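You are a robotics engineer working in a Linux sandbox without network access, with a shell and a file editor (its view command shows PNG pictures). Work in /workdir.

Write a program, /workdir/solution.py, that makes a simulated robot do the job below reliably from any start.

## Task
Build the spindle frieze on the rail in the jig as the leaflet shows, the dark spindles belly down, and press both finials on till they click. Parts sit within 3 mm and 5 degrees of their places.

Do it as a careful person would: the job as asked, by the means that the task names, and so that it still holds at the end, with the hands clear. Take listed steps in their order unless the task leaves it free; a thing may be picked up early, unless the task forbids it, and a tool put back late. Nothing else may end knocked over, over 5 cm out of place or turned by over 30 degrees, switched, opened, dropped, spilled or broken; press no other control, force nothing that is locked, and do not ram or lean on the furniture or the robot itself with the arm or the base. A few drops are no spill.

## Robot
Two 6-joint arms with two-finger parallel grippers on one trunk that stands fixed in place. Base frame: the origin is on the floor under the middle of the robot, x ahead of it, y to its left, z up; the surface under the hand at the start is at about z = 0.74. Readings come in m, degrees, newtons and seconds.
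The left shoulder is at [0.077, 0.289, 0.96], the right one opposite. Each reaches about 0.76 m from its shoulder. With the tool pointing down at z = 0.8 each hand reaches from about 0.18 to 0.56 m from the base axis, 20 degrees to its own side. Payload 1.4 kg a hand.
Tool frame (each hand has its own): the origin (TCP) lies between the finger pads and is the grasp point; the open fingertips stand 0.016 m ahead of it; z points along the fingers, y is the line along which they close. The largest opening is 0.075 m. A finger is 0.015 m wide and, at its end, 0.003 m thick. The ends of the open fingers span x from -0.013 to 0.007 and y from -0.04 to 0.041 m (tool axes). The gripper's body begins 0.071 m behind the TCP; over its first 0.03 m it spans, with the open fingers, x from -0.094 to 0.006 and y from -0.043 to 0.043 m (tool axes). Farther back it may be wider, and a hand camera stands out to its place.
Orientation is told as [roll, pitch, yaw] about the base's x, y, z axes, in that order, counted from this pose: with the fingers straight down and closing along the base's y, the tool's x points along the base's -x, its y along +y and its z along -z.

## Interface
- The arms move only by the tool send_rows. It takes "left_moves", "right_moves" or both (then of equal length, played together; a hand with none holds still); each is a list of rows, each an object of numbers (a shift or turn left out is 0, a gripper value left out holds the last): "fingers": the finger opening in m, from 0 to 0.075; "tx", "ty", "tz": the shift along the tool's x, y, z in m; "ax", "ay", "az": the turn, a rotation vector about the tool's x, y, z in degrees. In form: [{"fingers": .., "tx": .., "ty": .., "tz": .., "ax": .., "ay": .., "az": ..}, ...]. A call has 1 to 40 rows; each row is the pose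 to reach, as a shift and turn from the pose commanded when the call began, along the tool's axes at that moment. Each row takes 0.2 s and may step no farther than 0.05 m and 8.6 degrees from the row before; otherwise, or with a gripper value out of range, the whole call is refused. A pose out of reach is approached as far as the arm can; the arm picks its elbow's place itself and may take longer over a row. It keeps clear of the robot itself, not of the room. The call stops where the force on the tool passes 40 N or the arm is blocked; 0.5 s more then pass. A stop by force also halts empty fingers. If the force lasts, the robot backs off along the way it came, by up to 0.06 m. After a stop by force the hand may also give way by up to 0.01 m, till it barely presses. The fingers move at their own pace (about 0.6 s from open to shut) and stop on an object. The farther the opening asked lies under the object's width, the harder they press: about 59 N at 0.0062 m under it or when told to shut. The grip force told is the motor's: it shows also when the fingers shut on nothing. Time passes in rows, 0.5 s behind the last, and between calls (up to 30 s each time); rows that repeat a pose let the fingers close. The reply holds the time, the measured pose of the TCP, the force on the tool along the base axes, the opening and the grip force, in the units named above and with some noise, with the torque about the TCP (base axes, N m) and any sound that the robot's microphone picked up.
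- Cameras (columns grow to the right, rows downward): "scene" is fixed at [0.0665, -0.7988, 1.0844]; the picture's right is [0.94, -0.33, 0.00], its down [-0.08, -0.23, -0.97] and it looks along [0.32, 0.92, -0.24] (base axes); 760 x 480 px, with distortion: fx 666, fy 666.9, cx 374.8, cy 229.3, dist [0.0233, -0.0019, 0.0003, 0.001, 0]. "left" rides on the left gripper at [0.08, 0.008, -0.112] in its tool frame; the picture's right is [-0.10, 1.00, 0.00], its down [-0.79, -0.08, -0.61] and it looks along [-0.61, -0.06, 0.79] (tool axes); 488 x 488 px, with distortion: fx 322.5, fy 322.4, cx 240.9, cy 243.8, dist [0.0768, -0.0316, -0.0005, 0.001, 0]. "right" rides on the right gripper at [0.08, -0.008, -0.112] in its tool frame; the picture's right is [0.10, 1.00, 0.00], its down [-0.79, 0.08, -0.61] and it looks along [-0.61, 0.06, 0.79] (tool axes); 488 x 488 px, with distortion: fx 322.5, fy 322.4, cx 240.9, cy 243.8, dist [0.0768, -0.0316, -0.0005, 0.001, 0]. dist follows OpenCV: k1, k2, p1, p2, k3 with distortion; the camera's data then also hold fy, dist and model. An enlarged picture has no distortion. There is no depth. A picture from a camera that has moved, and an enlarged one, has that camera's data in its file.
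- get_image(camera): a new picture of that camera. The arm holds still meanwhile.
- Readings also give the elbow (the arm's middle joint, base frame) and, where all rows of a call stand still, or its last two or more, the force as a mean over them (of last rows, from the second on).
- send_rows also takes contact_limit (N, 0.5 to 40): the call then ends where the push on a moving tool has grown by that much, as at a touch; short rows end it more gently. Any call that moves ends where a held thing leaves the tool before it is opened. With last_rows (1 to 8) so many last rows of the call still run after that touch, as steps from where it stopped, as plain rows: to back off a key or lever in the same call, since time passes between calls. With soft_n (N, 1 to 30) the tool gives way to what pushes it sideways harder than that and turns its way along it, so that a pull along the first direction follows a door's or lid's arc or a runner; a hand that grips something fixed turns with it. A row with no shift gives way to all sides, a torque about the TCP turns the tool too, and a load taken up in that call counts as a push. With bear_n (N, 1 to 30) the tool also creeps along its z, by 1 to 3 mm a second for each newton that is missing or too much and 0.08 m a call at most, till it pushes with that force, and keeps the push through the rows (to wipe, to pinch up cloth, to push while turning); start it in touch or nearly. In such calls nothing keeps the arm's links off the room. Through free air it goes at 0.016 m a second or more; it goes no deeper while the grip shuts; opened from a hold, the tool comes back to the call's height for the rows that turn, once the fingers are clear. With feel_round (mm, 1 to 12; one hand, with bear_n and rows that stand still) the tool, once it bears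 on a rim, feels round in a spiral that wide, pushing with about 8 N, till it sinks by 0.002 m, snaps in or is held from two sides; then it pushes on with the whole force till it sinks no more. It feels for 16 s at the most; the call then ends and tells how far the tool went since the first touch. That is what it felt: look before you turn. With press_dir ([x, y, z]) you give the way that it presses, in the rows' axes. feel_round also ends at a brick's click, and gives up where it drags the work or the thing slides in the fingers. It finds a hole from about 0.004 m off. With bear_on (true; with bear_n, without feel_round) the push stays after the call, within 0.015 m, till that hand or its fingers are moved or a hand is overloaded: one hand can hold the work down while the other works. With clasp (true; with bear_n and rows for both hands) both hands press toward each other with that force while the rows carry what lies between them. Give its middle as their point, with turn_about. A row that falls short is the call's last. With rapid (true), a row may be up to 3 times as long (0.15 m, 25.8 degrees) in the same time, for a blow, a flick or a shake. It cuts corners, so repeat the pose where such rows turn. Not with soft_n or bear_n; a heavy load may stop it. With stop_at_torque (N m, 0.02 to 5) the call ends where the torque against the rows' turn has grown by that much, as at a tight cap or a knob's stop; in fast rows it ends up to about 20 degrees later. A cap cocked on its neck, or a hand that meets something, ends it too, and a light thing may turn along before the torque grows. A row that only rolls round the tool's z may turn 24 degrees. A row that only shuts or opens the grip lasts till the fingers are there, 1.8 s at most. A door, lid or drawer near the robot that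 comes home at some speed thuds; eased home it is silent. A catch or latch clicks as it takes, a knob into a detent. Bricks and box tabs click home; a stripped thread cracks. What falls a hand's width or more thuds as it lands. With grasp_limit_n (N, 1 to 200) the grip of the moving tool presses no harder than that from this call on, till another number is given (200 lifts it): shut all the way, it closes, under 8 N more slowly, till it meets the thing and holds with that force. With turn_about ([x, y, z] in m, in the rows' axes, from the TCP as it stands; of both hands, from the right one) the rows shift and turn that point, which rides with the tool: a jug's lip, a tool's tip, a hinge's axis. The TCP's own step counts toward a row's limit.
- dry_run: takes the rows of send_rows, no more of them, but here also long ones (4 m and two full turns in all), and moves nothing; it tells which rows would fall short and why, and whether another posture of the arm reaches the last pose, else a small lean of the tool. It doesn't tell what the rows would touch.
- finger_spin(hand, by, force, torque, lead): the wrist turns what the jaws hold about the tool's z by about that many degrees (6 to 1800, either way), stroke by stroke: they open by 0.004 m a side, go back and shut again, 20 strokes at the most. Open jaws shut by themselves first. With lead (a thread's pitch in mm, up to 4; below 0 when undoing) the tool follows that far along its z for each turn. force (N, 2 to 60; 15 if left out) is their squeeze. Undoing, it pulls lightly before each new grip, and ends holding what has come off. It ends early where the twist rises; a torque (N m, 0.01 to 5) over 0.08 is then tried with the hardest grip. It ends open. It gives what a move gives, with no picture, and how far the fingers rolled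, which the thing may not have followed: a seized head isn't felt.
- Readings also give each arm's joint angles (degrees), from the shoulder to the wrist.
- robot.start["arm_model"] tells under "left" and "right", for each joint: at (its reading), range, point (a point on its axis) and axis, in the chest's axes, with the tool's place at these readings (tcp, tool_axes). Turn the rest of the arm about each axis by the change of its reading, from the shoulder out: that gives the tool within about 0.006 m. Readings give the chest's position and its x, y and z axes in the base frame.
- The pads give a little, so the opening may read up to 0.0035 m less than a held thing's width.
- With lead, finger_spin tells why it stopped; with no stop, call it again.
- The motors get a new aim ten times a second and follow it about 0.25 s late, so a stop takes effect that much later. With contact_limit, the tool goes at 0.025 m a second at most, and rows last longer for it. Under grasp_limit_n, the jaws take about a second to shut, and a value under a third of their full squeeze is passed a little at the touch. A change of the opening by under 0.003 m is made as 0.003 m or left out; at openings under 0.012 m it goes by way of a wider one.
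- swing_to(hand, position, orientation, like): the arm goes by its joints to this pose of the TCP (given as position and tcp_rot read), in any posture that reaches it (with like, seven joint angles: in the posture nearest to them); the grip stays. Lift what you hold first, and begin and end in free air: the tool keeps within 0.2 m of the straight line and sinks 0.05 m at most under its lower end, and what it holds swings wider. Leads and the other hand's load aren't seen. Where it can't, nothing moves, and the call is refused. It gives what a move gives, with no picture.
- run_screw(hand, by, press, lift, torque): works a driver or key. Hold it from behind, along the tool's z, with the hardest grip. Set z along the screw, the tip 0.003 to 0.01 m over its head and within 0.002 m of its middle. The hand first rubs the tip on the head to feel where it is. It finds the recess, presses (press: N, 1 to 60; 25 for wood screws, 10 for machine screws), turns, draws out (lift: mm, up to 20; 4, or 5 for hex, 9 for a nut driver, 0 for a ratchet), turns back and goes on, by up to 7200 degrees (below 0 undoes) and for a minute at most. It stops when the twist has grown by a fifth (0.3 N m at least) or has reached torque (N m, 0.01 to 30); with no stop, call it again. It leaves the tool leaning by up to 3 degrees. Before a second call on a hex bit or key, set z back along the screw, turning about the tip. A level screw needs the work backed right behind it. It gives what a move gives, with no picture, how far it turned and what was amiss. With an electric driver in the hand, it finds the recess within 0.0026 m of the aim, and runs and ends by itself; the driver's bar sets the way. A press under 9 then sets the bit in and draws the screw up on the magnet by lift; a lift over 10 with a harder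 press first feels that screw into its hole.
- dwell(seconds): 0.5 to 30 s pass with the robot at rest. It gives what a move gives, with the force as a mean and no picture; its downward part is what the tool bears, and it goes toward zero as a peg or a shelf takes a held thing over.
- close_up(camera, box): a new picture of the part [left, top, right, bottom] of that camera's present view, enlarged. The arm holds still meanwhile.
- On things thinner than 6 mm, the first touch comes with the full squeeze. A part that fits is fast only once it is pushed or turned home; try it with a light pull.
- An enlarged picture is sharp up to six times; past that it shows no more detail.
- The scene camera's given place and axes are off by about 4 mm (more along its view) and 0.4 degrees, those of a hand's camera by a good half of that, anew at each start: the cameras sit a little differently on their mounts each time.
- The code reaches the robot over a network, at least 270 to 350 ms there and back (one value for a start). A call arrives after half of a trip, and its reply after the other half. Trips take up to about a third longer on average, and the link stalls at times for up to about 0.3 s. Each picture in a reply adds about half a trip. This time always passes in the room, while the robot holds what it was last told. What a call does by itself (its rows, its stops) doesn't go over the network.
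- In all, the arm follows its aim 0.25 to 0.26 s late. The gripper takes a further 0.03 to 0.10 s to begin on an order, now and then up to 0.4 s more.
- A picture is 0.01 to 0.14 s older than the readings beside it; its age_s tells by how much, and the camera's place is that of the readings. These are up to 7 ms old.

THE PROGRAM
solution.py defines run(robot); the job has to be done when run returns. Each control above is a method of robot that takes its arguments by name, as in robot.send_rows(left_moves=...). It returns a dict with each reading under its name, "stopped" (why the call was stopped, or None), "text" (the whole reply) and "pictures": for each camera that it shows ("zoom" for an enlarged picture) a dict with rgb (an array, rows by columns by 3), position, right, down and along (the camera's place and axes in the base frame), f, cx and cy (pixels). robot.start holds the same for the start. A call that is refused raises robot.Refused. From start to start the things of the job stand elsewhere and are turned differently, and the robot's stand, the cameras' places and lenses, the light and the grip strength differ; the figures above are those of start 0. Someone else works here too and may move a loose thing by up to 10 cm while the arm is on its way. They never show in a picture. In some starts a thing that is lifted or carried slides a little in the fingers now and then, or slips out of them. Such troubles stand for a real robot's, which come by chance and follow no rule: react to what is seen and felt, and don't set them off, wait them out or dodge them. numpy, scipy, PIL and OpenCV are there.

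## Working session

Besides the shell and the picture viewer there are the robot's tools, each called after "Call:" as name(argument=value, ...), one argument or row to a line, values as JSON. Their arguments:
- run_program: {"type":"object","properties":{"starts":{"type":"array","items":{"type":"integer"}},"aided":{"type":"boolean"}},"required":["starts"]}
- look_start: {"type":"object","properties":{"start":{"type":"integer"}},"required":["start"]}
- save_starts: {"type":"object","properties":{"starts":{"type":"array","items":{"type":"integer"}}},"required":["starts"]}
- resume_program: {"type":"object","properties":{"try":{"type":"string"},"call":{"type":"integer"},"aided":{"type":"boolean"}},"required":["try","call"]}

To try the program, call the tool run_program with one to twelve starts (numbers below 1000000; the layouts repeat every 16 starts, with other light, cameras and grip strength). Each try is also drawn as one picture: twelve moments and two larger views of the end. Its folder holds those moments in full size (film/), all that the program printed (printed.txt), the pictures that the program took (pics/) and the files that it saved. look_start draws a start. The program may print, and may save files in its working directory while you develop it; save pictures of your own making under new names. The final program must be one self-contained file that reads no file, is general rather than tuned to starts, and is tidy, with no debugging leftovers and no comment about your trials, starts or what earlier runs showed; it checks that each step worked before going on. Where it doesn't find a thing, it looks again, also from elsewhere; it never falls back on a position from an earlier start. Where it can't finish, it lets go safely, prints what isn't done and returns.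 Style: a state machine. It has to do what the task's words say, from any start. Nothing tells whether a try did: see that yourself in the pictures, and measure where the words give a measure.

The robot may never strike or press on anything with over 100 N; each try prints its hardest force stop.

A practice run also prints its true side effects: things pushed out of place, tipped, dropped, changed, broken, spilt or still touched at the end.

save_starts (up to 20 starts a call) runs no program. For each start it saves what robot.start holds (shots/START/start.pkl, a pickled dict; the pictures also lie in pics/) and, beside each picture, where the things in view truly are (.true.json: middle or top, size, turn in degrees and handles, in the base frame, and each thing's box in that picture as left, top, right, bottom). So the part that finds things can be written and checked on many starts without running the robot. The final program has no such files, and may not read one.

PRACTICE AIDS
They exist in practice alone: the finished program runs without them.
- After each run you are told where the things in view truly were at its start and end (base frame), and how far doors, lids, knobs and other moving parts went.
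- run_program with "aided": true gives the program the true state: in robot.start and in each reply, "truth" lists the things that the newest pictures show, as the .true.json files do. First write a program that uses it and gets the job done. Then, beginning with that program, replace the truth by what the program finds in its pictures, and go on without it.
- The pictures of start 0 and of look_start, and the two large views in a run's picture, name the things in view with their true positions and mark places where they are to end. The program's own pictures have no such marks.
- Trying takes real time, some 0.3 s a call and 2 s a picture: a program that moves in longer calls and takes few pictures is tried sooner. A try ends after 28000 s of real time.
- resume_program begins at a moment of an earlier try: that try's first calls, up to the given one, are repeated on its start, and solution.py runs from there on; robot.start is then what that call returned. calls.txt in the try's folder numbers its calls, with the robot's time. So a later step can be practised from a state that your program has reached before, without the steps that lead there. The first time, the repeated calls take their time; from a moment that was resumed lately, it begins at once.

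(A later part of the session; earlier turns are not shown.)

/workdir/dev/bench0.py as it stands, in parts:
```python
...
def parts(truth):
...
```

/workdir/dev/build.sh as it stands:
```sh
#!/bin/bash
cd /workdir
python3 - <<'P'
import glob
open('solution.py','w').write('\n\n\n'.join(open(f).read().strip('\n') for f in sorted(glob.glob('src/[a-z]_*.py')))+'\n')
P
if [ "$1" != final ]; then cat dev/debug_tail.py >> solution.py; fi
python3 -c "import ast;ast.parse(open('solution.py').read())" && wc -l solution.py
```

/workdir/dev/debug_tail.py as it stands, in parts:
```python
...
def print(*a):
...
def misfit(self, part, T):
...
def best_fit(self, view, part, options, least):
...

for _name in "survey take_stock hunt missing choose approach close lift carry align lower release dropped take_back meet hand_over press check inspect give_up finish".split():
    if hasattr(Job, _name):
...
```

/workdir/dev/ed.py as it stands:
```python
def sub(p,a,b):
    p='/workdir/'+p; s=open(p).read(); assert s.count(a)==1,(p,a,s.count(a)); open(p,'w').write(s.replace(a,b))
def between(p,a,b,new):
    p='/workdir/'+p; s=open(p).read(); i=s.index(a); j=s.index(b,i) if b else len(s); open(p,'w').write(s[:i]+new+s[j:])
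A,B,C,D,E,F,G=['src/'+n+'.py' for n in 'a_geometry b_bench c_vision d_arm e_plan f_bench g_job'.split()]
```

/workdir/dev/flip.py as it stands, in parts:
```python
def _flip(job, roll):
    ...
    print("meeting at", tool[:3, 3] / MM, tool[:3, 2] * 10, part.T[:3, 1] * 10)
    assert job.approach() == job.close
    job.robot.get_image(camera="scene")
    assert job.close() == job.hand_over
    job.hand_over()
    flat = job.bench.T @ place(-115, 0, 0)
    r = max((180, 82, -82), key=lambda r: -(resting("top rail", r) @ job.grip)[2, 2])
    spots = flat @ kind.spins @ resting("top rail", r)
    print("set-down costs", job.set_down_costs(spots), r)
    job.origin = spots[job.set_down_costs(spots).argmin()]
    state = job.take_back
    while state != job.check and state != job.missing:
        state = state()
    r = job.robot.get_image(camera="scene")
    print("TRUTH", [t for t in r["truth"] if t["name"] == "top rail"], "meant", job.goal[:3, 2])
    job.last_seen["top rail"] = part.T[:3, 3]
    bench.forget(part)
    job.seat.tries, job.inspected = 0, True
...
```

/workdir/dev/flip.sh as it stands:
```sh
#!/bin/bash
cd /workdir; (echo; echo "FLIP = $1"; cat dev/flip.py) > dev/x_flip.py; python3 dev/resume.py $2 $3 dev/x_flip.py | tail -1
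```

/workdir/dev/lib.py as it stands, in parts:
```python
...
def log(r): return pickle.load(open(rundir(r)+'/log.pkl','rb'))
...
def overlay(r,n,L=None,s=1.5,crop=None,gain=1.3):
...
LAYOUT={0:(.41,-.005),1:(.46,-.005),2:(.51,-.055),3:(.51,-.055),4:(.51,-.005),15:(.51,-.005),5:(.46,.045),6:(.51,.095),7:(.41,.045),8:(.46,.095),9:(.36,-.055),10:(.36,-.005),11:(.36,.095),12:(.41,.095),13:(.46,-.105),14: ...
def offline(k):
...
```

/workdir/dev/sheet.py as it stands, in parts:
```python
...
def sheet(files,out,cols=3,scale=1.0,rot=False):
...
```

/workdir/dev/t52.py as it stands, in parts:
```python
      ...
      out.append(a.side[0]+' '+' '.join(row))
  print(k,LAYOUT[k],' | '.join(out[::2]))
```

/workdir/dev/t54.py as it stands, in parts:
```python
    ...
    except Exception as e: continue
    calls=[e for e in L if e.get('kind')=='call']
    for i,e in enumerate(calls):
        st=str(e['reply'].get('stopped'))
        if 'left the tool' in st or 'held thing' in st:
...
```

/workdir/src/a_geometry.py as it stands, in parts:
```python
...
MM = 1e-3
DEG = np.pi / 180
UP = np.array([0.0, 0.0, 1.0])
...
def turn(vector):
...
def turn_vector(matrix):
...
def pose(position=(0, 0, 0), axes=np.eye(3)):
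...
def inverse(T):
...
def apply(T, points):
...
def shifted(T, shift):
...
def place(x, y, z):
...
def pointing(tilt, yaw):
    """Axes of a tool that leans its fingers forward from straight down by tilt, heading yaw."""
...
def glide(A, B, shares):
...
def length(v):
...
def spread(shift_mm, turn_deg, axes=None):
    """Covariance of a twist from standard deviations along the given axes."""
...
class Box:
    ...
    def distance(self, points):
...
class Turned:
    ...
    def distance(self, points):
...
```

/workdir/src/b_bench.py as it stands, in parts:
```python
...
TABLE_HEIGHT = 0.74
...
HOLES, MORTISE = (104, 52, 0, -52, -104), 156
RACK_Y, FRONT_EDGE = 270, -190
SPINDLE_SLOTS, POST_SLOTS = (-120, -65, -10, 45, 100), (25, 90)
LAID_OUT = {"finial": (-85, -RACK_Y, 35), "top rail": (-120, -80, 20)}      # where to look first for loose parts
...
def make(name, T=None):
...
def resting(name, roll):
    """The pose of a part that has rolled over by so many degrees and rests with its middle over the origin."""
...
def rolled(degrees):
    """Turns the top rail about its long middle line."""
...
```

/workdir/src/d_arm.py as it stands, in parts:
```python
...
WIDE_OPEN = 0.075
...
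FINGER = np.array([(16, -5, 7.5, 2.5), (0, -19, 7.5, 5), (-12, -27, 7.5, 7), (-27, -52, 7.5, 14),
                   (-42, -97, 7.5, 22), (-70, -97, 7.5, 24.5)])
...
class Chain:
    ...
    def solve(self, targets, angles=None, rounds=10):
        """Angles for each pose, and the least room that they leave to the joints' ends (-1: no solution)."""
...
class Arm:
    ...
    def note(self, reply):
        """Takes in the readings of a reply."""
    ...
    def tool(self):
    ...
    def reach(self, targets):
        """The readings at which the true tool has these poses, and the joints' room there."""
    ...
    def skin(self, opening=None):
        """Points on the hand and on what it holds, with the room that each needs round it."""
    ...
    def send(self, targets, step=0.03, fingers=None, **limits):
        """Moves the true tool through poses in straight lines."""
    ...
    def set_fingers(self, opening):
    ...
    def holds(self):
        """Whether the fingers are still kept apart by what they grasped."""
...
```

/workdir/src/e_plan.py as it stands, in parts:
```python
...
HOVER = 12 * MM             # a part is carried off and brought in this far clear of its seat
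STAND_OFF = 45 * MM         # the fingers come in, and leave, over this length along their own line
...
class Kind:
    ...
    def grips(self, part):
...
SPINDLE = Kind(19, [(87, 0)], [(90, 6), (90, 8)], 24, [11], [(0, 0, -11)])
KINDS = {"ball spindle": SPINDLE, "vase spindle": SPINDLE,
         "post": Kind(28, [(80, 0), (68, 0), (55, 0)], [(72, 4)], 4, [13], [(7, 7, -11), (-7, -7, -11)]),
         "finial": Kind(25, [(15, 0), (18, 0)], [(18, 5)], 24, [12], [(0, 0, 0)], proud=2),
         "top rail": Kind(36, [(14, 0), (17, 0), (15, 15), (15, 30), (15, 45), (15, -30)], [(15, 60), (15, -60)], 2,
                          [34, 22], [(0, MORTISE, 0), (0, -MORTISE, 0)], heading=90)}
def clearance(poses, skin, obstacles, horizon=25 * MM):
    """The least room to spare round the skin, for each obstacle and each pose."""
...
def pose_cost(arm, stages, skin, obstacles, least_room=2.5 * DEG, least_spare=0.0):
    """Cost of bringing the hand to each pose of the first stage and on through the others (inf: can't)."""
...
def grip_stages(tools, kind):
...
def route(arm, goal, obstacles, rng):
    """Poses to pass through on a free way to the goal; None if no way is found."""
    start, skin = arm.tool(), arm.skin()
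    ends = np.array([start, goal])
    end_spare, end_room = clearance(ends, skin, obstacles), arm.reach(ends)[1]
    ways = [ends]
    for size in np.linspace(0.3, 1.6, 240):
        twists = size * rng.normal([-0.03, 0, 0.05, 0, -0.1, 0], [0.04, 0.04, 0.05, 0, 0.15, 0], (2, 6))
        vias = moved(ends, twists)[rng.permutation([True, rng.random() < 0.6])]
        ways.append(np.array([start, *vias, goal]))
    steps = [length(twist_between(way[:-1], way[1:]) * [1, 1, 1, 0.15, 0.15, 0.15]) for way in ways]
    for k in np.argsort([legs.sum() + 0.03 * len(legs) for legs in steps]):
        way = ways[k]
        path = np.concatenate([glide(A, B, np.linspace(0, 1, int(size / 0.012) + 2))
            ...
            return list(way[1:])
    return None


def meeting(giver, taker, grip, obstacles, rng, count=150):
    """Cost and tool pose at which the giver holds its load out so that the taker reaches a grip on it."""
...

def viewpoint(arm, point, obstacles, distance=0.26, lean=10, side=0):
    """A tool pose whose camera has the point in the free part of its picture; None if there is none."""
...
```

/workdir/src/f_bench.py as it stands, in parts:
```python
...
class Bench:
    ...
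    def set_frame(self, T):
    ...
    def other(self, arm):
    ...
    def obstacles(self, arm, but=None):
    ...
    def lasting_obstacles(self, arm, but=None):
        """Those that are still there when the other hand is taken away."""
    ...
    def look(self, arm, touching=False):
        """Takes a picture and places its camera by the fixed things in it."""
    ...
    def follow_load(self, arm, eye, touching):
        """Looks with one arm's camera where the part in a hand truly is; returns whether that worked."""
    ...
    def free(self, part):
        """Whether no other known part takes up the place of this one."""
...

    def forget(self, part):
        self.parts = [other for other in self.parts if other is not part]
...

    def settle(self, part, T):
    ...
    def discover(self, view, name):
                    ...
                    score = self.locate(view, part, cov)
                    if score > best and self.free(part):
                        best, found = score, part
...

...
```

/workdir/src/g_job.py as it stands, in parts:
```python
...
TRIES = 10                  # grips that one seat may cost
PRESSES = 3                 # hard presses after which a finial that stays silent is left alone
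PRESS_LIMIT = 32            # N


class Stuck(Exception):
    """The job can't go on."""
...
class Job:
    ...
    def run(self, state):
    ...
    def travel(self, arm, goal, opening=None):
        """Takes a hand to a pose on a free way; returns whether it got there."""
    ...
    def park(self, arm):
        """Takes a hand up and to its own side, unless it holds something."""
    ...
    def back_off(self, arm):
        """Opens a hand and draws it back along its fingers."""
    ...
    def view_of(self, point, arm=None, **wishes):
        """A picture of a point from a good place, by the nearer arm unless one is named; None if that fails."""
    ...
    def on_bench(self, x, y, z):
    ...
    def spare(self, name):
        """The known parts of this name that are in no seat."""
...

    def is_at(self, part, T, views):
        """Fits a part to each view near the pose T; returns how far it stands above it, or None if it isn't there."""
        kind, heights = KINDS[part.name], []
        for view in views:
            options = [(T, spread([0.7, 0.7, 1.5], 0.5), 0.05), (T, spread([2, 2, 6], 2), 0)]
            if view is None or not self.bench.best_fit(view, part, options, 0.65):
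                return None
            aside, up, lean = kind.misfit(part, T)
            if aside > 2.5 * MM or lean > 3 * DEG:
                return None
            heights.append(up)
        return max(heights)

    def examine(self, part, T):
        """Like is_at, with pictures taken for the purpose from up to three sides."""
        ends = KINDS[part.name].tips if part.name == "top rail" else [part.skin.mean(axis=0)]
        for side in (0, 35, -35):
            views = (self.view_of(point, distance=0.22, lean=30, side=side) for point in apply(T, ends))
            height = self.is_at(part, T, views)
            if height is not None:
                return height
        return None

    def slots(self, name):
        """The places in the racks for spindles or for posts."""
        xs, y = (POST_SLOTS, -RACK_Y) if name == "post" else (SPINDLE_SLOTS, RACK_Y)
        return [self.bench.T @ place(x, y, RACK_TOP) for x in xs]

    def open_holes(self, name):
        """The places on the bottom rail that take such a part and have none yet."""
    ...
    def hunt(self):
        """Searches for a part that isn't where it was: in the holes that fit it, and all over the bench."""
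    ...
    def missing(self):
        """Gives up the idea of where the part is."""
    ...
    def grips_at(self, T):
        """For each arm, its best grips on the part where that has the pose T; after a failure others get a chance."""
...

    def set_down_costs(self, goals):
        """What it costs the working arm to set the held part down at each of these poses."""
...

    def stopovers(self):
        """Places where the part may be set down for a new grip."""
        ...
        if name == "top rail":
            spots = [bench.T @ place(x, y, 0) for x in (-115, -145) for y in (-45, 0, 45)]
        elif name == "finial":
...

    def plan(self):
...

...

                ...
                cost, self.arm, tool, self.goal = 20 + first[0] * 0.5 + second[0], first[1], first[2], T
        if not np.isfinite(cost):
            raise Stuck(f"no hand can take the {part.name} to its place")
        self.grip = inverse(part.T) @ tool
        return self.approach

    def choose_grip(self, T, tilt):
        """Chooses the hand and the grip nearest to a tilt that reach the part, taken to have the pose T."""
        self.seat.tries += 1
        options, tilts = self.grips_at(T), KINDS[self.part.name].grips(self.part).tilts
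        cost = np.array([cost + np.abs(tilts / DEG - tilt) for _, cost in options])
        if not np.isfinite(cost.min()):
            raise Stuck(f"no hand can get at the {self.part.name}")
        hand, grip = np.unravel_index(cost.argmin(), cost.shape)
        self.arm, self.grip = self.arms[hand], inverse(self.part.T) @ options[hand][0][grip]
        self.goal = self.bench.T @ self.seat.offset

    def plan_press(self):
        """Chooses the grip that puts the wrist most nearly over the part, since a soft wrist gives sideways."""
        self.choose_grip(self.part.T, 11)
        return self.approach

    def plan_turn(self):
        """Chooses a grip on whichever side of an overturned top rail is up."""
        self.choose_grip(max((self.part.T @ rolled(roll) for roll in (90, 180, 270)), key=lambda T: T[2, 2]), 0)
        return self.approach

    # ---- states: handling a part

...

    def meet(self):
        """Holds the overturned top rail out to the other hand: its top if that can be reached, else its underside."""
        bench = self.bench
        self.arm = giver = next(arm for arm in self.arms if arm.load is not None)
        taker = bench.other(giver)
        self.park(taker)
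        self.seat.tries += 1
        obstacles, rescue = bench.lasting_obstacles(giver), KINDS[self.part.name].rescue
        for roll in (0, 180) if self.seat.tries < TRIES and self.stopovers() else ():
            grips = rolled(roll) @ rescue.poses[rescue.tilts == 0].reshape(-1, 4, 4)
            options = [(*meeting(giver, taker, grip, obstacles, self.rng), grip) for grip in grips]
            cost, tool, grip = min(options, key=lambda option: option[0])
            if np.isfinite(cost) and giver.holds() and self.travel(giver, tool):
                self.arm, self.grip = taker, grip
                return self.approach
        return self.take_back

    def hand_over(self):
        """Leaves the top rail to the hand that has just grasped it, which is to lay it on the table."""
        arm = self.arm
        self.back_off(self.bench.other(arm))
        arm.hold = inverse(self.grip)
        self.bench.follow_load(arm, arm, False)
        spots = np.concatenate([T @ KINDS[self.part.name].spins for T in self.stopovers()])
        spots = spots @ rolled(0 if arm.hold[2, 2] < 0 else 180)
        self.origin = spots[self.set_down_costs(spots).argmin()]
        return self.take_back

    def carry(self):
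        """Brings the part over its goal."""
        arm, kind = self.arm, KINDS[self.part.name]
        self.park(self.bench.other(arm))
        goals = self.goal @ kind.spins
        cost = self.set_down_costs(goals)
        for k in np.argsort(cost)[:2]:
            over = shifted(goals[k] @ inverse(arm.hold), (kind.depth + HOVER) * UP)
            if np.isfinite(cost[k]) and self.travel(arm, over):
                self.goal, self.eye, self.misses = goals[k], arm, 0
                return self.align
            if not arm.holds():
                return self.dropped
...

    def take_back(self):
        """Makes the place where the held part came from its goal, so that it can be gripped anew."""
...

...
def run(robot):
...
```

View /workdir/runs/034_start80/film.png

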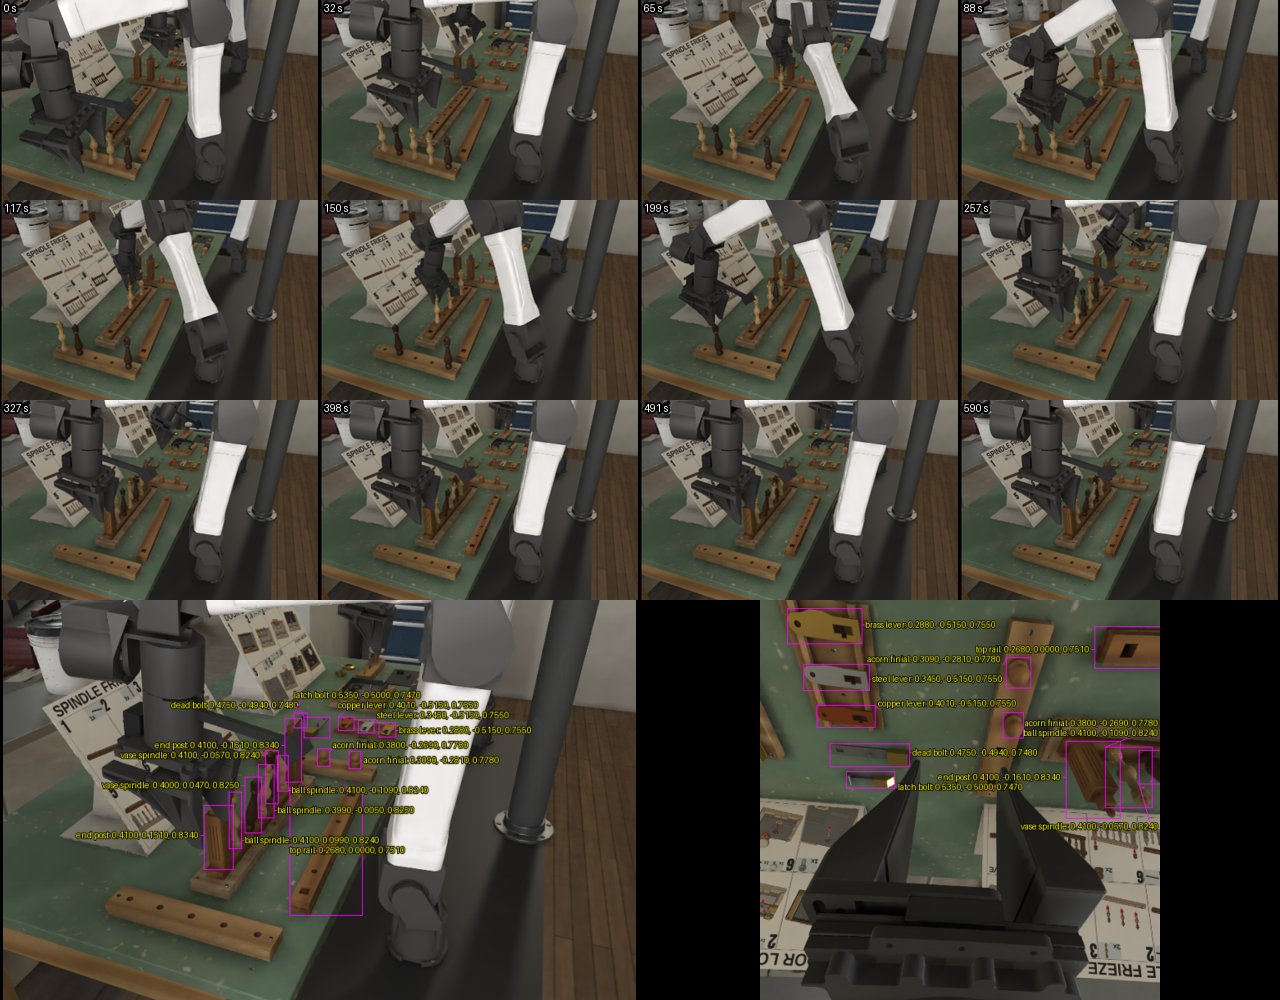

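```bash
cd /workdir/dev; sed -i "s/    calls=\[e for e in L if e.get('kind')=='call'\]/    if not isinstance(L,list) or not L or not isinstance(L[0],dict): continue\n    calls=[e for e in L if e.get('kind')=='call']/; s/st=str(e\['reply'\].get('stopped'))/st=' '.join(str(k)+str(v) for k,v in e['reply'].items() if k!='text' and 'held' in str(k)+str(v))/" t54.py; python3 t54.py; awk '/^DROP /{f=1} f' ../runs/034_start80/trace.txt | cut -c1-150 | head -60; sed -n '196,230p' ../runs/034_start80/calls.txt | tr '\n' ';'
```

```text
013_start31 209 stoppedstopped in row 6 (right hand): the held thing left th rows 8 w 0.0355 calls since 1 dt 1.8 from [-130.  -18.   23.] at [-130.  -19.   65.] None found (array([-133.,  -22.,   -0.]), np.float64(1.0))
016_start50 206 stoppedstopped in row 4 (right hand): the held thing left th rows 16 w 0.0357 calls since 3 dt 5.0 from [-114.   13.   19.] at [-92.  16. 126.] None found (array([-134.,   30.,   -0.]), np.float64(1.0))
028_start4108 268 stoppedstopped in row 13 (left hand): the held thing left th rows 17 w 0.0355 calls since 5 dt 9.8 from [-100.   13.   23.] at [-128.   11.   86.] None found (array([-93.,  13.,  -0.]), np.float64(1.0))
028_start4108 339 stoppedstopped in row 9 (left hand): the held thing left the rows 16 w 0.0355 calls since 3 dt 6.9 from [-103.    9.   24.] at [-43.  -5. 222.] thud found (array([-77.,  -4.,  -0.]), np.float64(1.0))
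028_start4108 363 stoppedstopped in row 6 (left hand): the held thing left the rows 8 w 0.0355 calls since 1 dt 1.8 from [-76.  -4.  23.] at [-75.  -4.  62.] None found (array([-79.,  -3.,  -0.]), np.float64(1.0))
029_start72 259 stoppedstopped in row 14 (left hand): the held thing left th rows 20 w 0.0353 calls since 3 dt 8.1 from [-116. -105.   19.] at [-123.  -63.  274.] None found (array([-147., -152.,   -0.]), np.float64(1.0))
DROP top rail row 13 of 16 from [  0.8  -1.5 180.9]
TRUTH landed [([-139.0, 10.0, 11.0], 93.0, 180)]
DROPPED 189 
CHECK 191 
    fit 193 l top rail [0.37, 0.42] moved [0. 0. 0. 0. 0. 0.] err [143.   -6.7 180.8]
    fit 195 l top rail [0.36, 0.41] moved [0. 0. 0. 0. 0. 0.] err [143.   -6.7 180.8]
    fit 197 l top rail [0.33, 0.46] moved [0. 0. 0. 0. 0. 0.] err [143.   -6.7 180.8]
MISSING 197 
HUNT 197 
CHOOSE 200 
INSPECT 200 
    fit 202 r ball spindle [0.94, 0.94] moved [-0.1  0.   0.1  0.1 -0.1  0. ] err [-0.2 -0.   0.1]
      misfit 0.1 up 0.1 lean 0.1
    fit 202 r ball spindle [0.25, 0.92] moved [ -0.4   1.   -0.4  -0.6 -10.2  -0. ] err [ 1.7  1.6 -2.2]
      misfit 1.8 up -0.2 lean 10.2
    fit 202 r ball spindle [0.78, 0.73] moved [-0.4  0.3  0.2  0.  -0.  -0. ] err [-0.4  0.3  0.2]
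      misfit 0.5 up 0.2 lean 0.0
    fit 202 r vase spindle [0.87, 0.88] moved [ 0.4  0.2 -0.5  0.2 -0.   0. ] err [ 0.4  0.1 -0.5]
      misfit 0.5 up -0.5 lean 0.2
    fit 202 r vase spindle [0.27, 0.57] moved [0. 0. 0. 0. 0. 0.] err [10.  0. -1.]
    fit 202 r post [0.39, 0.36] moved [0. 0. 0. 0. 0. 0.] err [0. 0. 0.]
    fit 202 r post [0.9, 0.9] moved [ 0.2  0.1 -0.6  0.   0.2  0.1] err [ 0.4  0.1 -0.6]
      misfit 0.2 up -0.7 lean 0.2
    fit 205 l ball spindle [0.36, 0.91] moved [-0.7  1.1 -3.5  3.8 -8.7 -0. ] err [ 2.7 -2.3 -5.2]
      misfit 2.0 up -3.4 lean 9.5
    fit 205 l vase spindle [0.28, 0.78] moved [-0.3  1.8 -6.   4.7 -7.3  0. ] err [ 3.4 -2.3 -7.6]
      misfit 2.9 up -5.9 lean 8.7
    fit 205 l post [0.99, 0.98] moved [ 0.  -0.1  0.2 -0.1 -0.1  0.1] err [-0.  -0.   0.2]
      misfit 0.1 up 0.2 lean 0.2
    fit 208 r ball spindle [0.31, 0.97] moved [ -1.6  -0.7   2.8   0.2 -11.1   0. ] err [-0.2 -0.8  0.9]
      misfit 0.8 up 3.1 lean 11.1
    fit 210 r ball spindle [0.27, 0.89] moved [ 0.6 -0.3  0.5  0.5  0.   0.1] err [ 0.3 -1.5  1.4]
      misfit 1.3 up 3.5 lean 11.1
    fit 212 r ball spindle [0.47, 0.94] moved [-0.3  0.7 -1.  -0.7 -0.  -0.1] err [-0.  -0.2  0.4]
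      misfit 0.8 up 2.5 lean 11.1
    fit 215 l vase spindle [0.26, 0.93] moved [ -0.3   0.2   0.5   0.7 -10.3  -0. ] err [ 0.7 -0.4 -1.4]
      misfit 1.7 up 0.6 lean 10.3
    fit 217 l vase spindle [0.49, 0.92] moved [ 0.1  0.   0.  -0.4  0.1 -0. ] err [ 0.9 -0.1 -1.3]
      misfit 1.7 up 0.6 lean 10.2
    fit 219 l vase spindle [0.19, 0.95] moved [-0.5 -0.6 -0.3  0.6 -0.2  0.1] err [ 0.3 -1.2 -1.7]
      misfit 1.3 up 0.3 lean 10.4
CHOOSE 219 
HUNT 219 
Stopped: no ball spindle was found
GIVE_UP 281 
FINISH 281 
Not done: ball spindle at +0 mm along the rail; vase spindle at +52 mm along the rail; top rail at +0 mm along the rail; finial at +156 mm along the r
calls 282 real 612 cpu 99
196 370.9 s send_rows;197 371.2 s get_image;198 375.2 s send_rows;199 378.8 s send_rows;200 379.2 s get_image;201 384.4 s send_rows;202 384.8 s get_image;203 389.8 s send_rows;204 393.0 s send_rows;205 393.4 s get_image;206 397.5 s send_rows;207 401.4 s send_rows;208 401.8 s get_image;209 405.4 s send_rows;210 405.8 s get_image;211 410.7 s send_rows;212 411.1 s get_image;213 415.8 s send_rows;214 419.8 s send_rows;215 420.1 s get_image;216 423.6 s send_rows;217 423.9 s get_image;218 428.7 s send_rows;219 429.0 s get_image;220 434.2 s send_rows;221 434.6 s get_image;222 438.2 s send_rows;223 438.6 s get_image;224 442.0 s send_rows;225 442.3 s get_image;226 446.9 s send_rows;227 447.2 s get_image;228 451.6 s send_rows;229 452.0 s get_image;230 456.9 s send_rows;
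```

```bash
cd /workdir/dev; python3 - <<'E'
from lib import *
L=log('034_start80'); c=[e for e in L if e['kind']=='call' and e['name']=='send_rows']
for e in c[-40::4]+c[-1:]: print(e['n'],round(e['reply']['t']),e['reply']['left_position'],e['reply']['right_position'])
print([e for e in L if e['kind']=='start'][0]['start']['pictures']['scene']['position'])
E
grep -il "left the tool" ../runs/*/trace.txt ../runs/*/printed.txt; ls ../runs/034_start80/film
```

```text
216 424 [0.3776, 0.0414, 0.9261] [0.2841, -0.3527, 1.0191]
224 442 [0.3929, 0.042, 0.9709] [0.2842, -0.3527, 1.0191]
232 461 [0.3211, 0.245, 0.9552] [0.2843, -0.3527, 1.0191]
240 481 [0.3148, 0.2687, 0.9549] [0.2843, -0.3526, 1.0191]
247 502 [0.2831, 0.3668, 1.0216] [0.4393, -0.0743, 0.8972]
253 522 [0.2836, 0.366, 1.0217] [0.2835, -0.0697, 0.8973]
259 538 [0.2825, 0.368, 1.0206] [0.4386, -0.2028, 0.8967]
265 553 [0.2834, 0.3662, 1.0201] [0.2856, -0.1999, 0.8981]
271 567 [0.2821, 0.3666, 1.0205] [0.4395, -0.332, 0.8967]
277 580 [0.2818, 0.3668, 1.0217] [0.2891, -0.3323, 0.8965]
282 589 [0.2831, 0.3663, 1.021] [0.2829, -0.3518, 1.019]
[0.01 0.79 1.35]
../runs/013_start31/trace.txt
../runs/016_start50/trace.txt
../runs/028_start4108/trace.txt
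../runs/029_start72/trace.txt
../runs/024_start4108/printed.txt
00_0s.png
01_32s.png
02_65s.png
03_88s.png
04_117s.png
05_150s.png
06_199s.png
07_257s.png
08_327s.png
09_398s.png
10_491s.png
11_590s.png
```

```bash
cd /workdir/dev; awk '/^DROP /{f=1} f' ../runs/034_start77/trace.txt | cut -c1-150 | tail -18; cat > t55.py <<'E'
from lib import *
L=log('034_start77'); S=[e for e in L if e['kind']=='state'][-1]
job=offline(13); b=job.bench; b.set_frame(S['T'])
b.parts=[make(n,T) for n,T,_ in S['parts']]
for a,d in zip(job.arms,S['arms']): a.__dict__.update(d)
part=[p for p in b.parts if p.name=='top rail'][0]; job.part=part; job.seat=job.seats[7]
rep=[e for e in L if e['kind']=='call' and e['n']==222][0]['reply']
for a in job.arms: a.note(rep)
arm=job.arm=job.arms[0]
part.T=[e for e in L if e['kind']=='locate' and e['n']<=222][-1]['T']; arm.load=part; arm.hold=inverse(arm.tool())@part.T
print(arm.hold, arm.tool(), np.degrees(arm.angles), np.degrees(arm.chain.limits).T)
spots=np.concatenate([T@KINDS['top rail'].spins for T in job.stopovers()]); c=job.set_down_costs(spots); print(c)
k=c.argmin(); over=shifted(spots[k]@inverse(arm.hold),46*MM*UP)
print(over,np.degrees(arm.chain.solve(over[None])[0]))
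path=glide(arm.tool(),over,np.linspace(0,1,12)); obs=b.obstacles(arm); cl=clearance(path,arm.skin(),obs)
print(arm.reach(path)[1]/DEG, cl.min(axis=0)/MM,[obs[i].name for i in cl.argmin(axis=0)])
print([route(arm,over,obs,job.rng) is not None for _ in range(4)])
E
python3 t55.py
```

```text
   !! camera not placed, picture 212 0 0
    fit 212 l top rail [1.0] moved [ 0.3  0.2 -0.1  0.3 -0.  -0.1] err [ 2.1 -0.7  2.1]
   !! camera not placed, picture 214 0 0
    fit 214 l top rail [1.0] moved [ 0.2  0.3 -0.1 -0.1  0.   0. ] err [ 2.2 -0.4  2. ]
   !! camera not placed, picture 216 0 0
    fit 216 l top rail [1.0] moved [-0.1  0.6  0.   0.1 -0.  -0. ] err [2.1 0.2 2.1]
CLOSE 216 
HAND_OVER 217 
   !! camera not placed, picture 220 0 0
    fit 220 l top rail [1.0, 1.0] moved [-0.3 -0.1  0.1  0.1  0.   0. ] err [2.5 0.1 1.9]
TAKE_BACK 220 
CARRY 221 
TAKE_BACK 222 
Stopped: the top rail can't be put back
GIVE_UP 223 
FINISH 229 
Not done: top rail at +0 mm along the rail; finial at +156 mm along the rail; finial at -156 mm along the rail
calls 230 real 492 cpu 71
[[ 0.   -1.   -0.    0.06]
 [-1.   -0.    0.   -0.  ]
 [-0.    0.   -1.    0.02]
 [ 0.    0.    0.    1.  ]] [[-0.38  0.93  0.02  0.33]
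 [ 0.    0.02 -1.    0.01]
 [-0.93 -0.38 -0.01  1.17]
 [ 0.    0.    0.    1.  ]] [ 24.1  -7.4 112.9 -15.5  26.3  22.2] [[-148.  -88.   20.  -88.    2. -118.]
 [ 173.  118.  175.   88.  178.  118.]]
[inf inf inf inf inf inf inf inf inf inf inf inf]
[[ 0.   -1.   -0.    0.34]
 [-1.   -0.    0.   -0.09]
 [-0.    0.   -1.    0.81]
 [ 0.    0.    0.    1.  ]] [[ 50.41  46.21  79.98  54.03  90.09 118.  ]]
[ 15.54  13.75  12.46  11.73  11.59  12.06  13.11  12.68   5.85 -57.3  -57.3  -57.3 ] [17. 17. 17. 17. 17. 17. 17. 17. 17. 17. 17. 17.] ['table', 'table', 'table', 'table', 'table', 'table', 'table', 'table', 'table', 'table', 'table', 'table']
[True, True, True, True]
```

```bash
cd /workdir/dev; cat >> t55.py <<'E'
kind=KINDS['top rail']; obs=b.lasting_obstacles(arm)
for T in spots:
    st=np.array(grip_stages(T@inverse(arm.hold),kind)); c=clearance(st,arm.skin(kind.opening),obs)
    print(st[0,:3,3],st[0,:3,0].round(),arm.reach(st)[1]/DEG,c.min(axis=0)/MM,obs[c.min(axis=1).argmin()].name,np.degrees(arm.chain.solve(st[:1])[0]))
E
python3 t55.py | tail -12; sed -i 's/out\[::2\]/out[1::2]/' t52.py; python3 t52.py
```

```text
[ 0.34 -0.09  0.76] [ 0. -1. -0.] [-57.3 -57.3 -57.3] [ 1.86 17.   17.  ] table [[ 50.41  50.97  82.7   46.54  90.09 118.  ]]
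[ 0.34 -0.21  0.76] [-0.  1. -0.] [-57.3 -57.3 -57.3] [ 1.86 17.   17.  ] table [[ 62.7  113.98  20.    88.    90.23 -27.47]]
[ 0.34 -0.04  0.76] [ 0. -1. -0.] [-57.3 -57.3 -57.3] [ 1.86 17.   17.  ] table [[ 46.54  44.69  94.78  40.74  90.11 118.  ]]
[ 0.34 -0.16  0.76] [-0.  1. -0.] [-57.3 -57.3 -57.3] [ 1.86 17.   17.  ] table [[ 60.62 101.2   20.    88.    89.93 -29.44]]
[0.34 0.   0.76] [ 0. -1. -0.] [-57.3 -57.3 -57.3] [ 1.86 17.   17.  ] table [[ 41.98  39.38 104.81  36.    90.13 118.  ]]
[ 0.34 -0.12  0.76] [-0.  1. -0.] [-57.3 -57.3 -57.3] [ 1.86 17.   17.  ] table [[ 58.27  90.18  20.    87.1   89.93 -31.72]]
[ 0.31 -0.09  0.76] [ 0. -1. -0.] [-57.3 -57.3 -57.3] [ 1.86 17.   17.  ] table [[ 53.42  47.29  89.79  43.13  90.08 118.  ]]
[ 0.31 -0.21  0.76] [-0.  1. -0.] [-57.3 -57.3 -57.3] [ 1.86 17.   17.  ] table [[ 65.18  98.53  20.    88.    90.   -24.9 ]]
[ 0.31 -0.04  0.76] [ 0. -1. -0.] [-57.3 -57.3 -57.3] [ 1.86 17.   17.  ] table [[ 49.63  41.14 101.5   37.57  90.1  118.  ]]
[ 0.31 -0.16  0.76] [-0.  1. -0.] [-57.3 -57.3 -57.3] [ 1.86 17.   17.  ] table [[ 63.25  82.76  20.    87.17  89.93 -26.71]]
[0.31 0.   0.76] [ 0. -1. -0.] [-57.3 -57.3 -57.3] [ 1.86 17.   17.  ] table [[ 45.11  35.81 111.45  32.94  90.11 118.  ]]
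[ 0.31 -0.12  0.76] [-0.  1. -0.] [  2.5 -57.3 -57.3] [ 1.86 17.   17.  ] table [[ 61.06  74.68  35.74  69.34  89.94 -28.91]]
0 (0.41, -0.005) l   3   3   3   2   2   3 | r   3   3   2   3   2   2
1 (0.46, -0.005) l   -   3   3   8   3   3 | r   3   3  14   3   3   3
2 (0.51, -0.055) l   -   -   -   -   -   5 | r   4   4   7   4   4   3
4 (0.51, -0.005) l   -   -   4   -   3   3 | r   4   9   -   4   3   -
5 (0.46, 0.045) l   3   3   4   3   3   3 | r   3   -   -   3   5   -
6 (0.51, 0.095) l   4   4   5   4   4   4 | r   -   -   -   -   -   -
7 (0.41, 0.045) l   3   3   3   2   3   3 | r   3   2   -   2   2   -
8 (0.46, 0.095) l   3   4   4   3   4   4 | r   -   -   -   8   -   -
9 (0.36, -0.055) l   -   2   2   -   -   - | r   3   2   2   -   -   -
10 (0.36, -0.005) l   2   2   2   -   -   - | r   2   2   2   -   -   -
11 (0.36, 0.095) l   2   3   3   -   -   - | r   2   -   -   -   -   -
12 (0.41, 0.095) l   3   3   4   3   3   3 | r   3   -   -   2   -   -
13 (0.46, -0.105) l   -   -   -   -   -   - | r   4   4   3   4   4   3
14 (0.51, 0.045) l  12   4   4   3   4   4 | r  11   -   -   3   -   -
```

```bash
cd /workdir/dev; python3 - <<'E'
from lib import *
ims=[]
for r in ('034_start73','034_start74','034_start79','034_start81'):
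    L=log(r); n0=[e['n'] for e in L if e['kind']=='call' and 'thud' in str(e['reply'].get('heard'))][0]
    ph=[e for e in L if e['kind']=='locate' and e['n']>n0 and e['name']=='top rail' and e['score']>.78]
    for e in ph: print(r,e['n'],round(e['score'],2),len(e['edges'][0]),((inverse(e['bench'])@e['T'])[:3,3]/MM).round(),e['T'][:3,1],e['T'][2,2].round(2))
    e=ph[0]; L2=[x for x in L if x['kind']=='camera' or x is e]
    ims.append(overlay(r,e['n'],L2,s=1.0))
sheet(ims,'/workdir/pics/a.png',2)
E
```

```text
034_start73 231 0.93 30 [-174.  499.   16.] [ 0.03  1.   -0.  ] 0.14
034_start74 214 0.78 356 [-38. -18.  16.] [0.01 1.   0.  ] 0.14
034_start74 214 0.8 359 [-38. -18.  16.] [0.01 1.   0.  ] 0.14
034_start79 238 0.95 302 [-222.  -54.   16.] [-0.  1. -0.] 0.14
034_start79 248 0.96 322 [-223.  -54.   16.] [-0.  1.  0.] 0.14
034_start79 259 0.96 298 [-223.  -58.   16.] [-0.  1. -0.] 0.14
034_start81 210 0.81 186 [-220. -179.   16.] [-0.  1.  0.] 0.14
034_start81 228 0.79 209 [-38. -21.  16.] [0. 1. 0.] 0.14
```

View /workdir/pics/a.png

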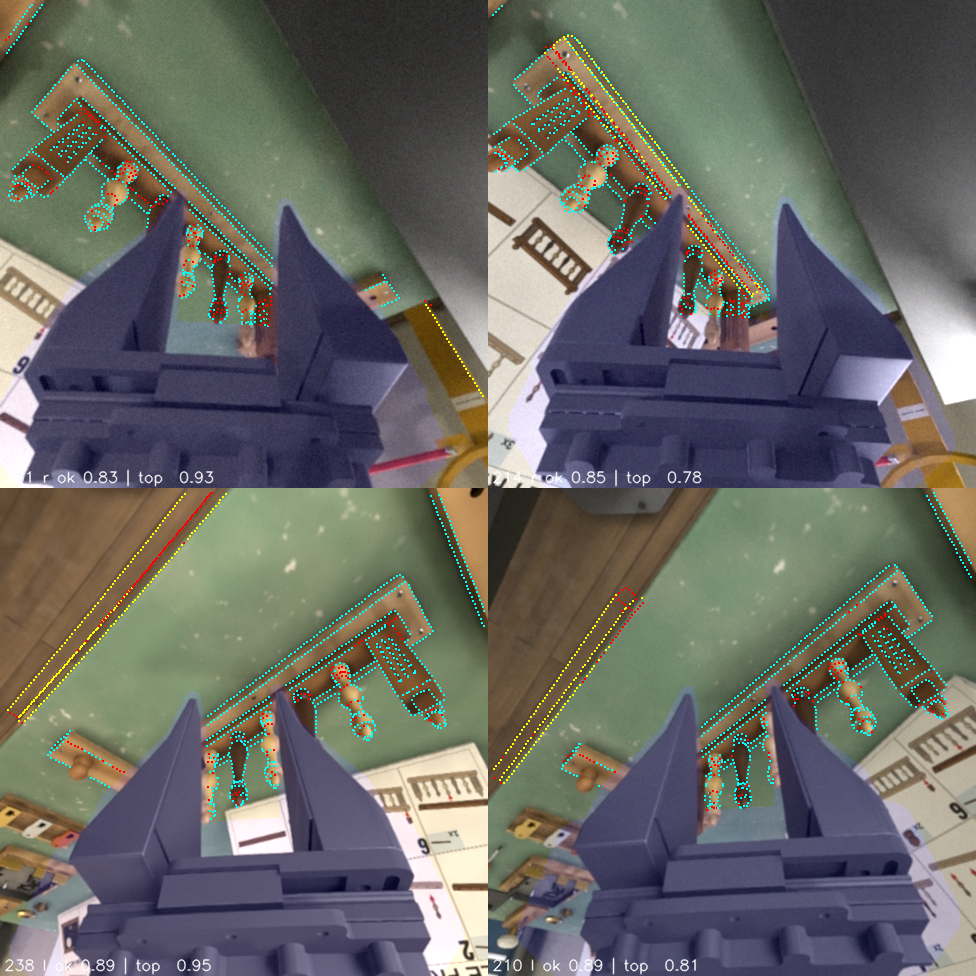

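```bash
cd /workdir; cp -r src src_old5; cd dev; python3 - <<'E'
from ed import *
# plausibility of a discovered part
sub(F,'''    def forget(self, part):''','''    def may_rest(self, part):
        """Whether a part could rest where it is thought to be: over the table and inside nothing else."""
        table, *furniture = self.fixed
        points = apply(part.T, part.skin)
        foot = np.r_[points.mean(axis=0)[:2], TABLE_HEIGHT]
        return (self.free(part) and table.distance(foot[None], 0.01)[0] < 5 * MM
                and all(body.distance(points, 0.01).min() > -4 * MM for body in furniture))

    def forget(self, part):''')
sub(F,'''if score > best and self.free(part):''','''if score > best and self.may_rest(part):''')
# unreachable goals have no route
sub(E,'''    ways = [ends]
''','''    if end_room[1] < 0:
        return None
    ways = [ends]
''')
sub(E,'''def viewpoint(''','''def fingertip_touch(arm, point, stroke, obstacles, rng, count=400):
    """Cost and tool pose at which the shut fingers come down on a point and can then make a stroke."""
    lean = rng.normal(0, 12 * DEG, (count, 3)) * [1, 1, 0]
    axes = turn(lean) @ pointing(np.zeros(count), rng.uniform(-110, 110, count) * DEG)
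    tools = pose(point, axes) @ place(0, 0, -FINGER[0, 0])
    stages = [shifted(tools, along * stroke + height * UP) for along in (0, 1) for height in (-5 * MM, STAND_OFF)]
    cost = pose_cost(arm, stages, arm.skin(0), obstacles) + 0.5 * length(lean) / DEG
    return cost.min(), tools[cost.argmin()]


def viewpoint(''')
between(G,'    def is_at(self','    def slots(','''    def is_at(self, part, T, views):
        """Fits a part to each view near the pose T; returns how far it stands above it (inf: askew; None: gone)."""
        kind, heights = KINDS[part.name], []
        options = [(T, spread([0.7, 0.7, 1.5], 0.5), 0.05), (T, spread([2, 2, 6], 2), 0)]
        if kind is SPINDLE:                     # a knock can leave it leaning in its hole
            options.append((T, spread(0.7, [8, 8, 0.5]), 0.02))
        for view in views:
            if view is None or not self.bench.best_fit(view, part, options, 0.65):
                return None
            aside, up, lean = kind.misfit(part, T)
            if aside > 2.5 * MM or lean > 3 * DEG:
                return np.inf
            heights.append(up)
        return max(heights)

    def examine(self, part, T):
        """Like is_at, with pictures taken for the purpose from up to three sides."""
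        ends = KINDS[part.name].tips if part.name == "top rail" else [part.skin.mean(axis=0)]
        verdict = None
        for side in (0, 35, -35):
            views = (self.view_of(point, distance=0.22, lean=30, side=side) for point in apply(T, ends))
            height = self.is_at(part, T, views)
            if height == np.inf:
                verdict = height
            elif height is not None:
                return height
        return verdict

''')
between(G,'    def set_down_costs(','    def stopovers(','''    def set_down_costs(self, arm, tools):
        """What it costs an arm to set the part down with its tool at each of these poses."""
        kind, obstacles = KINDS[self.part.name], self.bench.lasting_obstacles(arm, but=self.part)
        return pose_cost(arm, grip_stages(tools, kind), arm.skin(kind.opening), obstacles, 0.3 * DEG, -3 * MM)

''')
sub(G,'''            spots = [bench.T @ place(x, y, 0) for x in (-115, -145) for y in (-45, 0, 45)]''',
'''            spots = [bench.T @ place(x, y, 0) for x in (OPEN_X, OPEN_X - 30) for y in (-45, 0, 45)]''')
sub(B,'''RACK_Y, FRONT_EDGE = 270, -190
''','''RACK_Y, FRONT_EDGE, OPEN_X = 270, -190, -115        # the last: the middle of the open strip in front of the jig
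''')
sub(G,'''        if not np.isfinite(cost):
            raise Stuck(f"no hand can take the {part.name} to its place")
        self.grip''','''        if not np.isfinite(cost):
            return self.drag
        self.grip''')
between(G,'    def choose_grip(','    # ---- states: handling','''    def choose_grip(self, T, tilt):
        """Chooses the hand and the grip nearest to a tilt for the part at the pose T; returns whether there is one."""
        self.seat.tries += 1
        options, tilts = self.grips_at(T), KINDS[self.part.name].grips(self.part).tilts
        cost = np.array([cost + np.abs(tilts / DEG - tilt) for _, cost in options])
        hand, grip = np.unravel_index(cost.argmin(), cost.shape)
        self.arm, self.grip = self.arms[hand], inverse(self.part.T) @ options[hand][0][grip]
        self.goal = self.bench.T @ self.seat.offset
        return np.isfinite(cost.min())

    def plan_press(self):
        """Chooses the grip that puts the wrist most nearly over the part, since a soft wrist gives sideways."""
        if not self.choose_grip(self.part.T, 11):
            raise Stuck(f"no hand can press the {self.seat}")
        return self.approach

    def plan_turn(self):
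        """Chooses a grip on whichever side of an overturned top rail is up."""
        upright = max((self.part.T @ rolled(roll) for roll in (90, 180, 270)), key=lambda T: T[2, 2])
        return self.approach if self.choose_grip(upright, 0) else self.drag

''')
between(G,'    def meet(self)','    def take_back(','''    def meet(self):
        """Holds the overturned top rail out to the other hand: its top if that can be reached, else its underside."""
        bench, kind = self.bench, KINDS[self.part.name]
        self.arm = giver = next(arm for arm in self.arms if arm.load is not None)
        taker, obstacles = bench.other(giver), bench.lasting_obstacles(giver)
        self.park(taker)
        self.seat.tries += 1
        spots = np.array([T @ spin for T in self.stopovers() for spin in kind.spins])
        for roll in (0, 180) if self.seat.tries < TRIES and len(spots) else ():
            options = []
            for grip in kind.rescue.poses[kind.rescue.tilts == 0].reshape(-1, 4, 4):
                landings = self.set_down_costs(taker, spots @ grip)
                cost, tool = meeting(giver, taker, rolled(roll) @ grip, obstacles, self.rng)
                options.append((cost + landings.min(), tool, grip, spots[landings.argmin()]))
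            cost, tool, grip, spot = min(options, key=lambda option: option[0])
            if np.isfinite(cost) and giver.holds() and self.travel(giver, tool):
                self.arm, self.grip, self.goal = taker, rolled(roll) @ grip, spot @ rolled(roll)
                return self.approach
        return self.take_back

    def hand_over(self):
        """Leaves the top rail to the hand that has just grasped it, which is to lay it on the table."""
        arm = self.arm
        self.back_off(self.bench.other(arm))
        arm.hold, self.origin = inverse(self.grip), self.goal
        self.bench.follow_load(arm, arm, False)
        return self.take_back

    def drag(self):
        """Draws a top rail that no hand can grip where it lies into the open, with the fingertips."""
        bench, part = self.bench, self.part
        points = apply(part.T, part.skin)
        top = np.r_[points.mean(axis=0)[:2], points[:, 2].max()]
        x, _, height = apply(inverse(bench.T), top)
        if part.name != "top rail" or x > 0 or height > 60 * MM:
            raise Stuck(f"no hand can take the {part.name} to its place")
        stroke = bench.T[:3, 0] * (OPEN_X * MM - x)
        options = [(*fingertip_touch(arm, top, stroke, bench.lasting_obstacles(arm, but=part), self.rng), arm)
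                   for arm in self.arms]
        cost, tool, arm = min(options, key=lambda option: option[0])
        if not np.isfinite(cost):
            raise Stuck("no hand can get at the top rail")
        self.park(bench.other(arm))
        if self.travel(arm, shifted(tool, STAND_OFF * UP), 0):
            bench.look(arm)
            pressing = shifted(tool, -DRAG_DEPTH * UP)
            arm.send([pressing, shifted(pressing, stroke)], step=0.005, contact_limit=25)
            arm.send([shifted(arm.tool(), STAND_OFF * UP)], step=0.015)
            arm.set_fingers(WIDE_OPEN)
        return self.missing

    def carry(self):
        """Brings the part over its goal: first up, then across, so that it is near the frieze only briefly."""
        arm, kind = self.arm, KINDS[self.part.name]
        self.park(self.bench.other(arm))
        goals = self.goal @ kind.spins
        tools = goals @ inverse(arm.hold)
        cost = self.set_down_costs(arm, tools)
        for k in np.argsort(cost)[:min(2, np.isfinite(cost).sum())]:
            over = shifted(tools[k], (kind.depth + HOVER) * UP)
            rise = over[2, 3] - arm.tool()[2, 3]
            if rise > 0.05:
                self.travel(arm, shifted(arm.tool(), rise * UP))
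            if arm.holds() and self.travel(arm, over):
                self.goal, self.eye, self.misses = goals[k], arm, 0
                return self.align
            if not arm.holds():
                return self.dropped
        return self.take_back

''')
sub(G,'''PRESS_LIMIT = 32            # N
''','''PRESS_LIMIT = 32            # N
DRAG_DEPTH = 12 * MM        # an aim this far under a surface presses on it with about 10 N
''')
sub('dev/debug_tail.py','meet hand_over','meet hand_over drag')
sub('dev/flip.py','job.set_down_costs(spots), r)','job.set_down_costs(job.arm, spots @ inverse(job.arm.hold)), r)')
sub('dev/flip.py','job.set_down_costs(spots).argmin()','job.set_down_costs(job.arm, spots @ inverse(job.arm.hold)).argmin()')
E
cat > t56.py <<'E'
from lib import *
kind=KINDS['top rail']
for k in (0,1,2,4,5,6,7,8,9,10,11,12,13,14):
  job=offline(k); b=job.bench; rng=job.rng
  for s in job.seats[:7]:
      p=make(s.name); b.settle(p,b.T@s.offset)
  for a in job.arms:
      a.read=pose((0.28,0.36*a.sign,1.02),pointing(8*DEG,0)); a.angles=a.chain.solve(a.read[None])[0][0]; a.opening=0.036
  part=job.part=make('top rail'); b.parts.append(part); job.seat=job.seats[7]
  out=[]
  for roll in (180,82,-82):
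    part.T=b.T@place(-115,0,0)@resting('top rail',roll)
    if job.plan_turn()!=job.approach: out.append('nogrip'); continue
    giver=job.arm; taker=b.other(giver); giver.load=part; giver.hold=inverse(job.grip); keep=giver.read; giver.opening=.036 if roll==180 else .022
    giver.read=shifted(part.T@job.grip,46*MM*UP); T0=part.T; part.T=giver.read@giver.hold
    spots=np.array([T@s for T in job.stopovers() for s in kind.spins]); res=[]
    for r in (0,180):
      c=[job.set_down_costs(taker,spots@g).min()+meeting(giver,taker,rolled(r)@g,b.lasting_obstacles(giver),rng)[0] for g in kind.rescue.poses[kind.rescue.tilts==0].reshape(-1,4,4)]
      res.append('%.0f'%min(c))
    out.append(giver.side[0]+' '+'/'.join(res)); giver.load=None; giver.read=keep; job.seat.tries=0
  for x,h in ((-55,22),(-48,36),(-170,22)):
    top=job.on_bench(x,0,h)
    out.append('drag %.0f'%min(fingertip_touch(a,top,np.array([(OPEN_X-x)*MM,0,0]),b.lasting_obstacles(a,but=part),rng)[0] for a in job.arms))
  print(k,LAYOUT[k],out)
E
python3 t56.py
```

```text
0 (0.41, -0.005) ['l 19/inf', 'l inf/13', 'l 13/inf', 'drag 8', 'drag 11', 'drag 2']
1 (0.46, -0.005) ['l 19/inf', 'l inf/14', 'l 12/inf', 'drag 10', 'drag 11', 'drag 2']
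2 (0.51, -0.055) ['r 20/inf', 'r inf/14', 'l 12/inf', 'drag 11', 'drag 11', 'drag 2']
4 (0.51, -0.005) ['l 18/inf', 'l inf/14', 'l 12/inf', 'drag 11', 'drag 11', 'drag 2']
5 (0.46, 0.045) ['l 19/inf', 'l inf/13', 'l 13/inf', 'drag 9', 'drag 12', 'drag 2']
6 (0.51, 0.095) ['r 18/inf', 'r inf/13', 'l 14/inf', 'drag 11', 'drag 14', 'drag 4']
7 (0.41, 0.045) ['r 20/inf', 'r inf/14', 'l 12/inf', 'drag 8', 'drag 11', 'drag 2']
8 (0.46, 0.095) ['r 18/inf', 'r inf/12', 'r 12/inf', 'drag 9', 'drag 12', 'drag 2']
9 (0.36, -0.055) ['l 19/inf', 'l inf/14', 'r 12/inf', 'drag 7', 'drag inf', 'drag inf']
10 (0.36, -0.005) ['l 19/inf', 'l inf/13', 'l 12/inf', 'drag 8', 'drag inf', 'drag inf']
11 (0.36, 0.095) ['r 17/inf', 'r inf/11', 'r 12/inf', 'drag 8', 'drag inf', 'drag inf']
12 (0.41, 0.095) ['r 17/inf', 'r inf/12', 'r 12/inf', 'drag 9', 'drag 12', 'drag 2']
13 (0.46, -0.105) ['l 18/inf', 'l inf/12', 'l 12/inf', 'drag 11', 'drag 13', 'drag 3']
14 (0.51, 0.045) ['l 19/inf', 'l inf/14', 'r 13/inf', 'drag 11', 'drag 11', 'drag 2']
```

```bash
cd /workdir/dev; python3 - <<'E'
from ed import *
sub(G,'''stroke = bench.T[:3, 0] * (OPEN_X * MM - x)''','''stroke = bench.T[:3, 0] * np.clip(OPEN_X * MM - x, -40 * MM, 40 * MM)''')
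E
cat > x_drag.py <<'E'


def _experiment(job):
    global OPEN_X
    for seat in job.seats[-2:]:
        job.seats.remove(seat)
    job.seat, keep = job.seats[7], OPEN_X
    OPEN_X = -52
    for _ in range(3):
        job.part = job.spare("top rail")[0]
        at = apply(inverse(job.bench.T), job.part.T[:3, 3]) / MM
        print("rail at", at, np.degrees(turn_vector(job.part.T[:3, :3])))
        if at[0] > -59:
            break
        job.drag()
        job.missing()
        job.hunt()
    OPEN_X = keep
    job.run(job.choose)
E
cd ..; python3 dev/resume.py 020_start74 174 dev/x_drag.py | tail -1
```

```text
states at [16, 37, 59, 81, 101, 123, 151, 169, 174, 208, 235, 247, 272, 284, 289]
```

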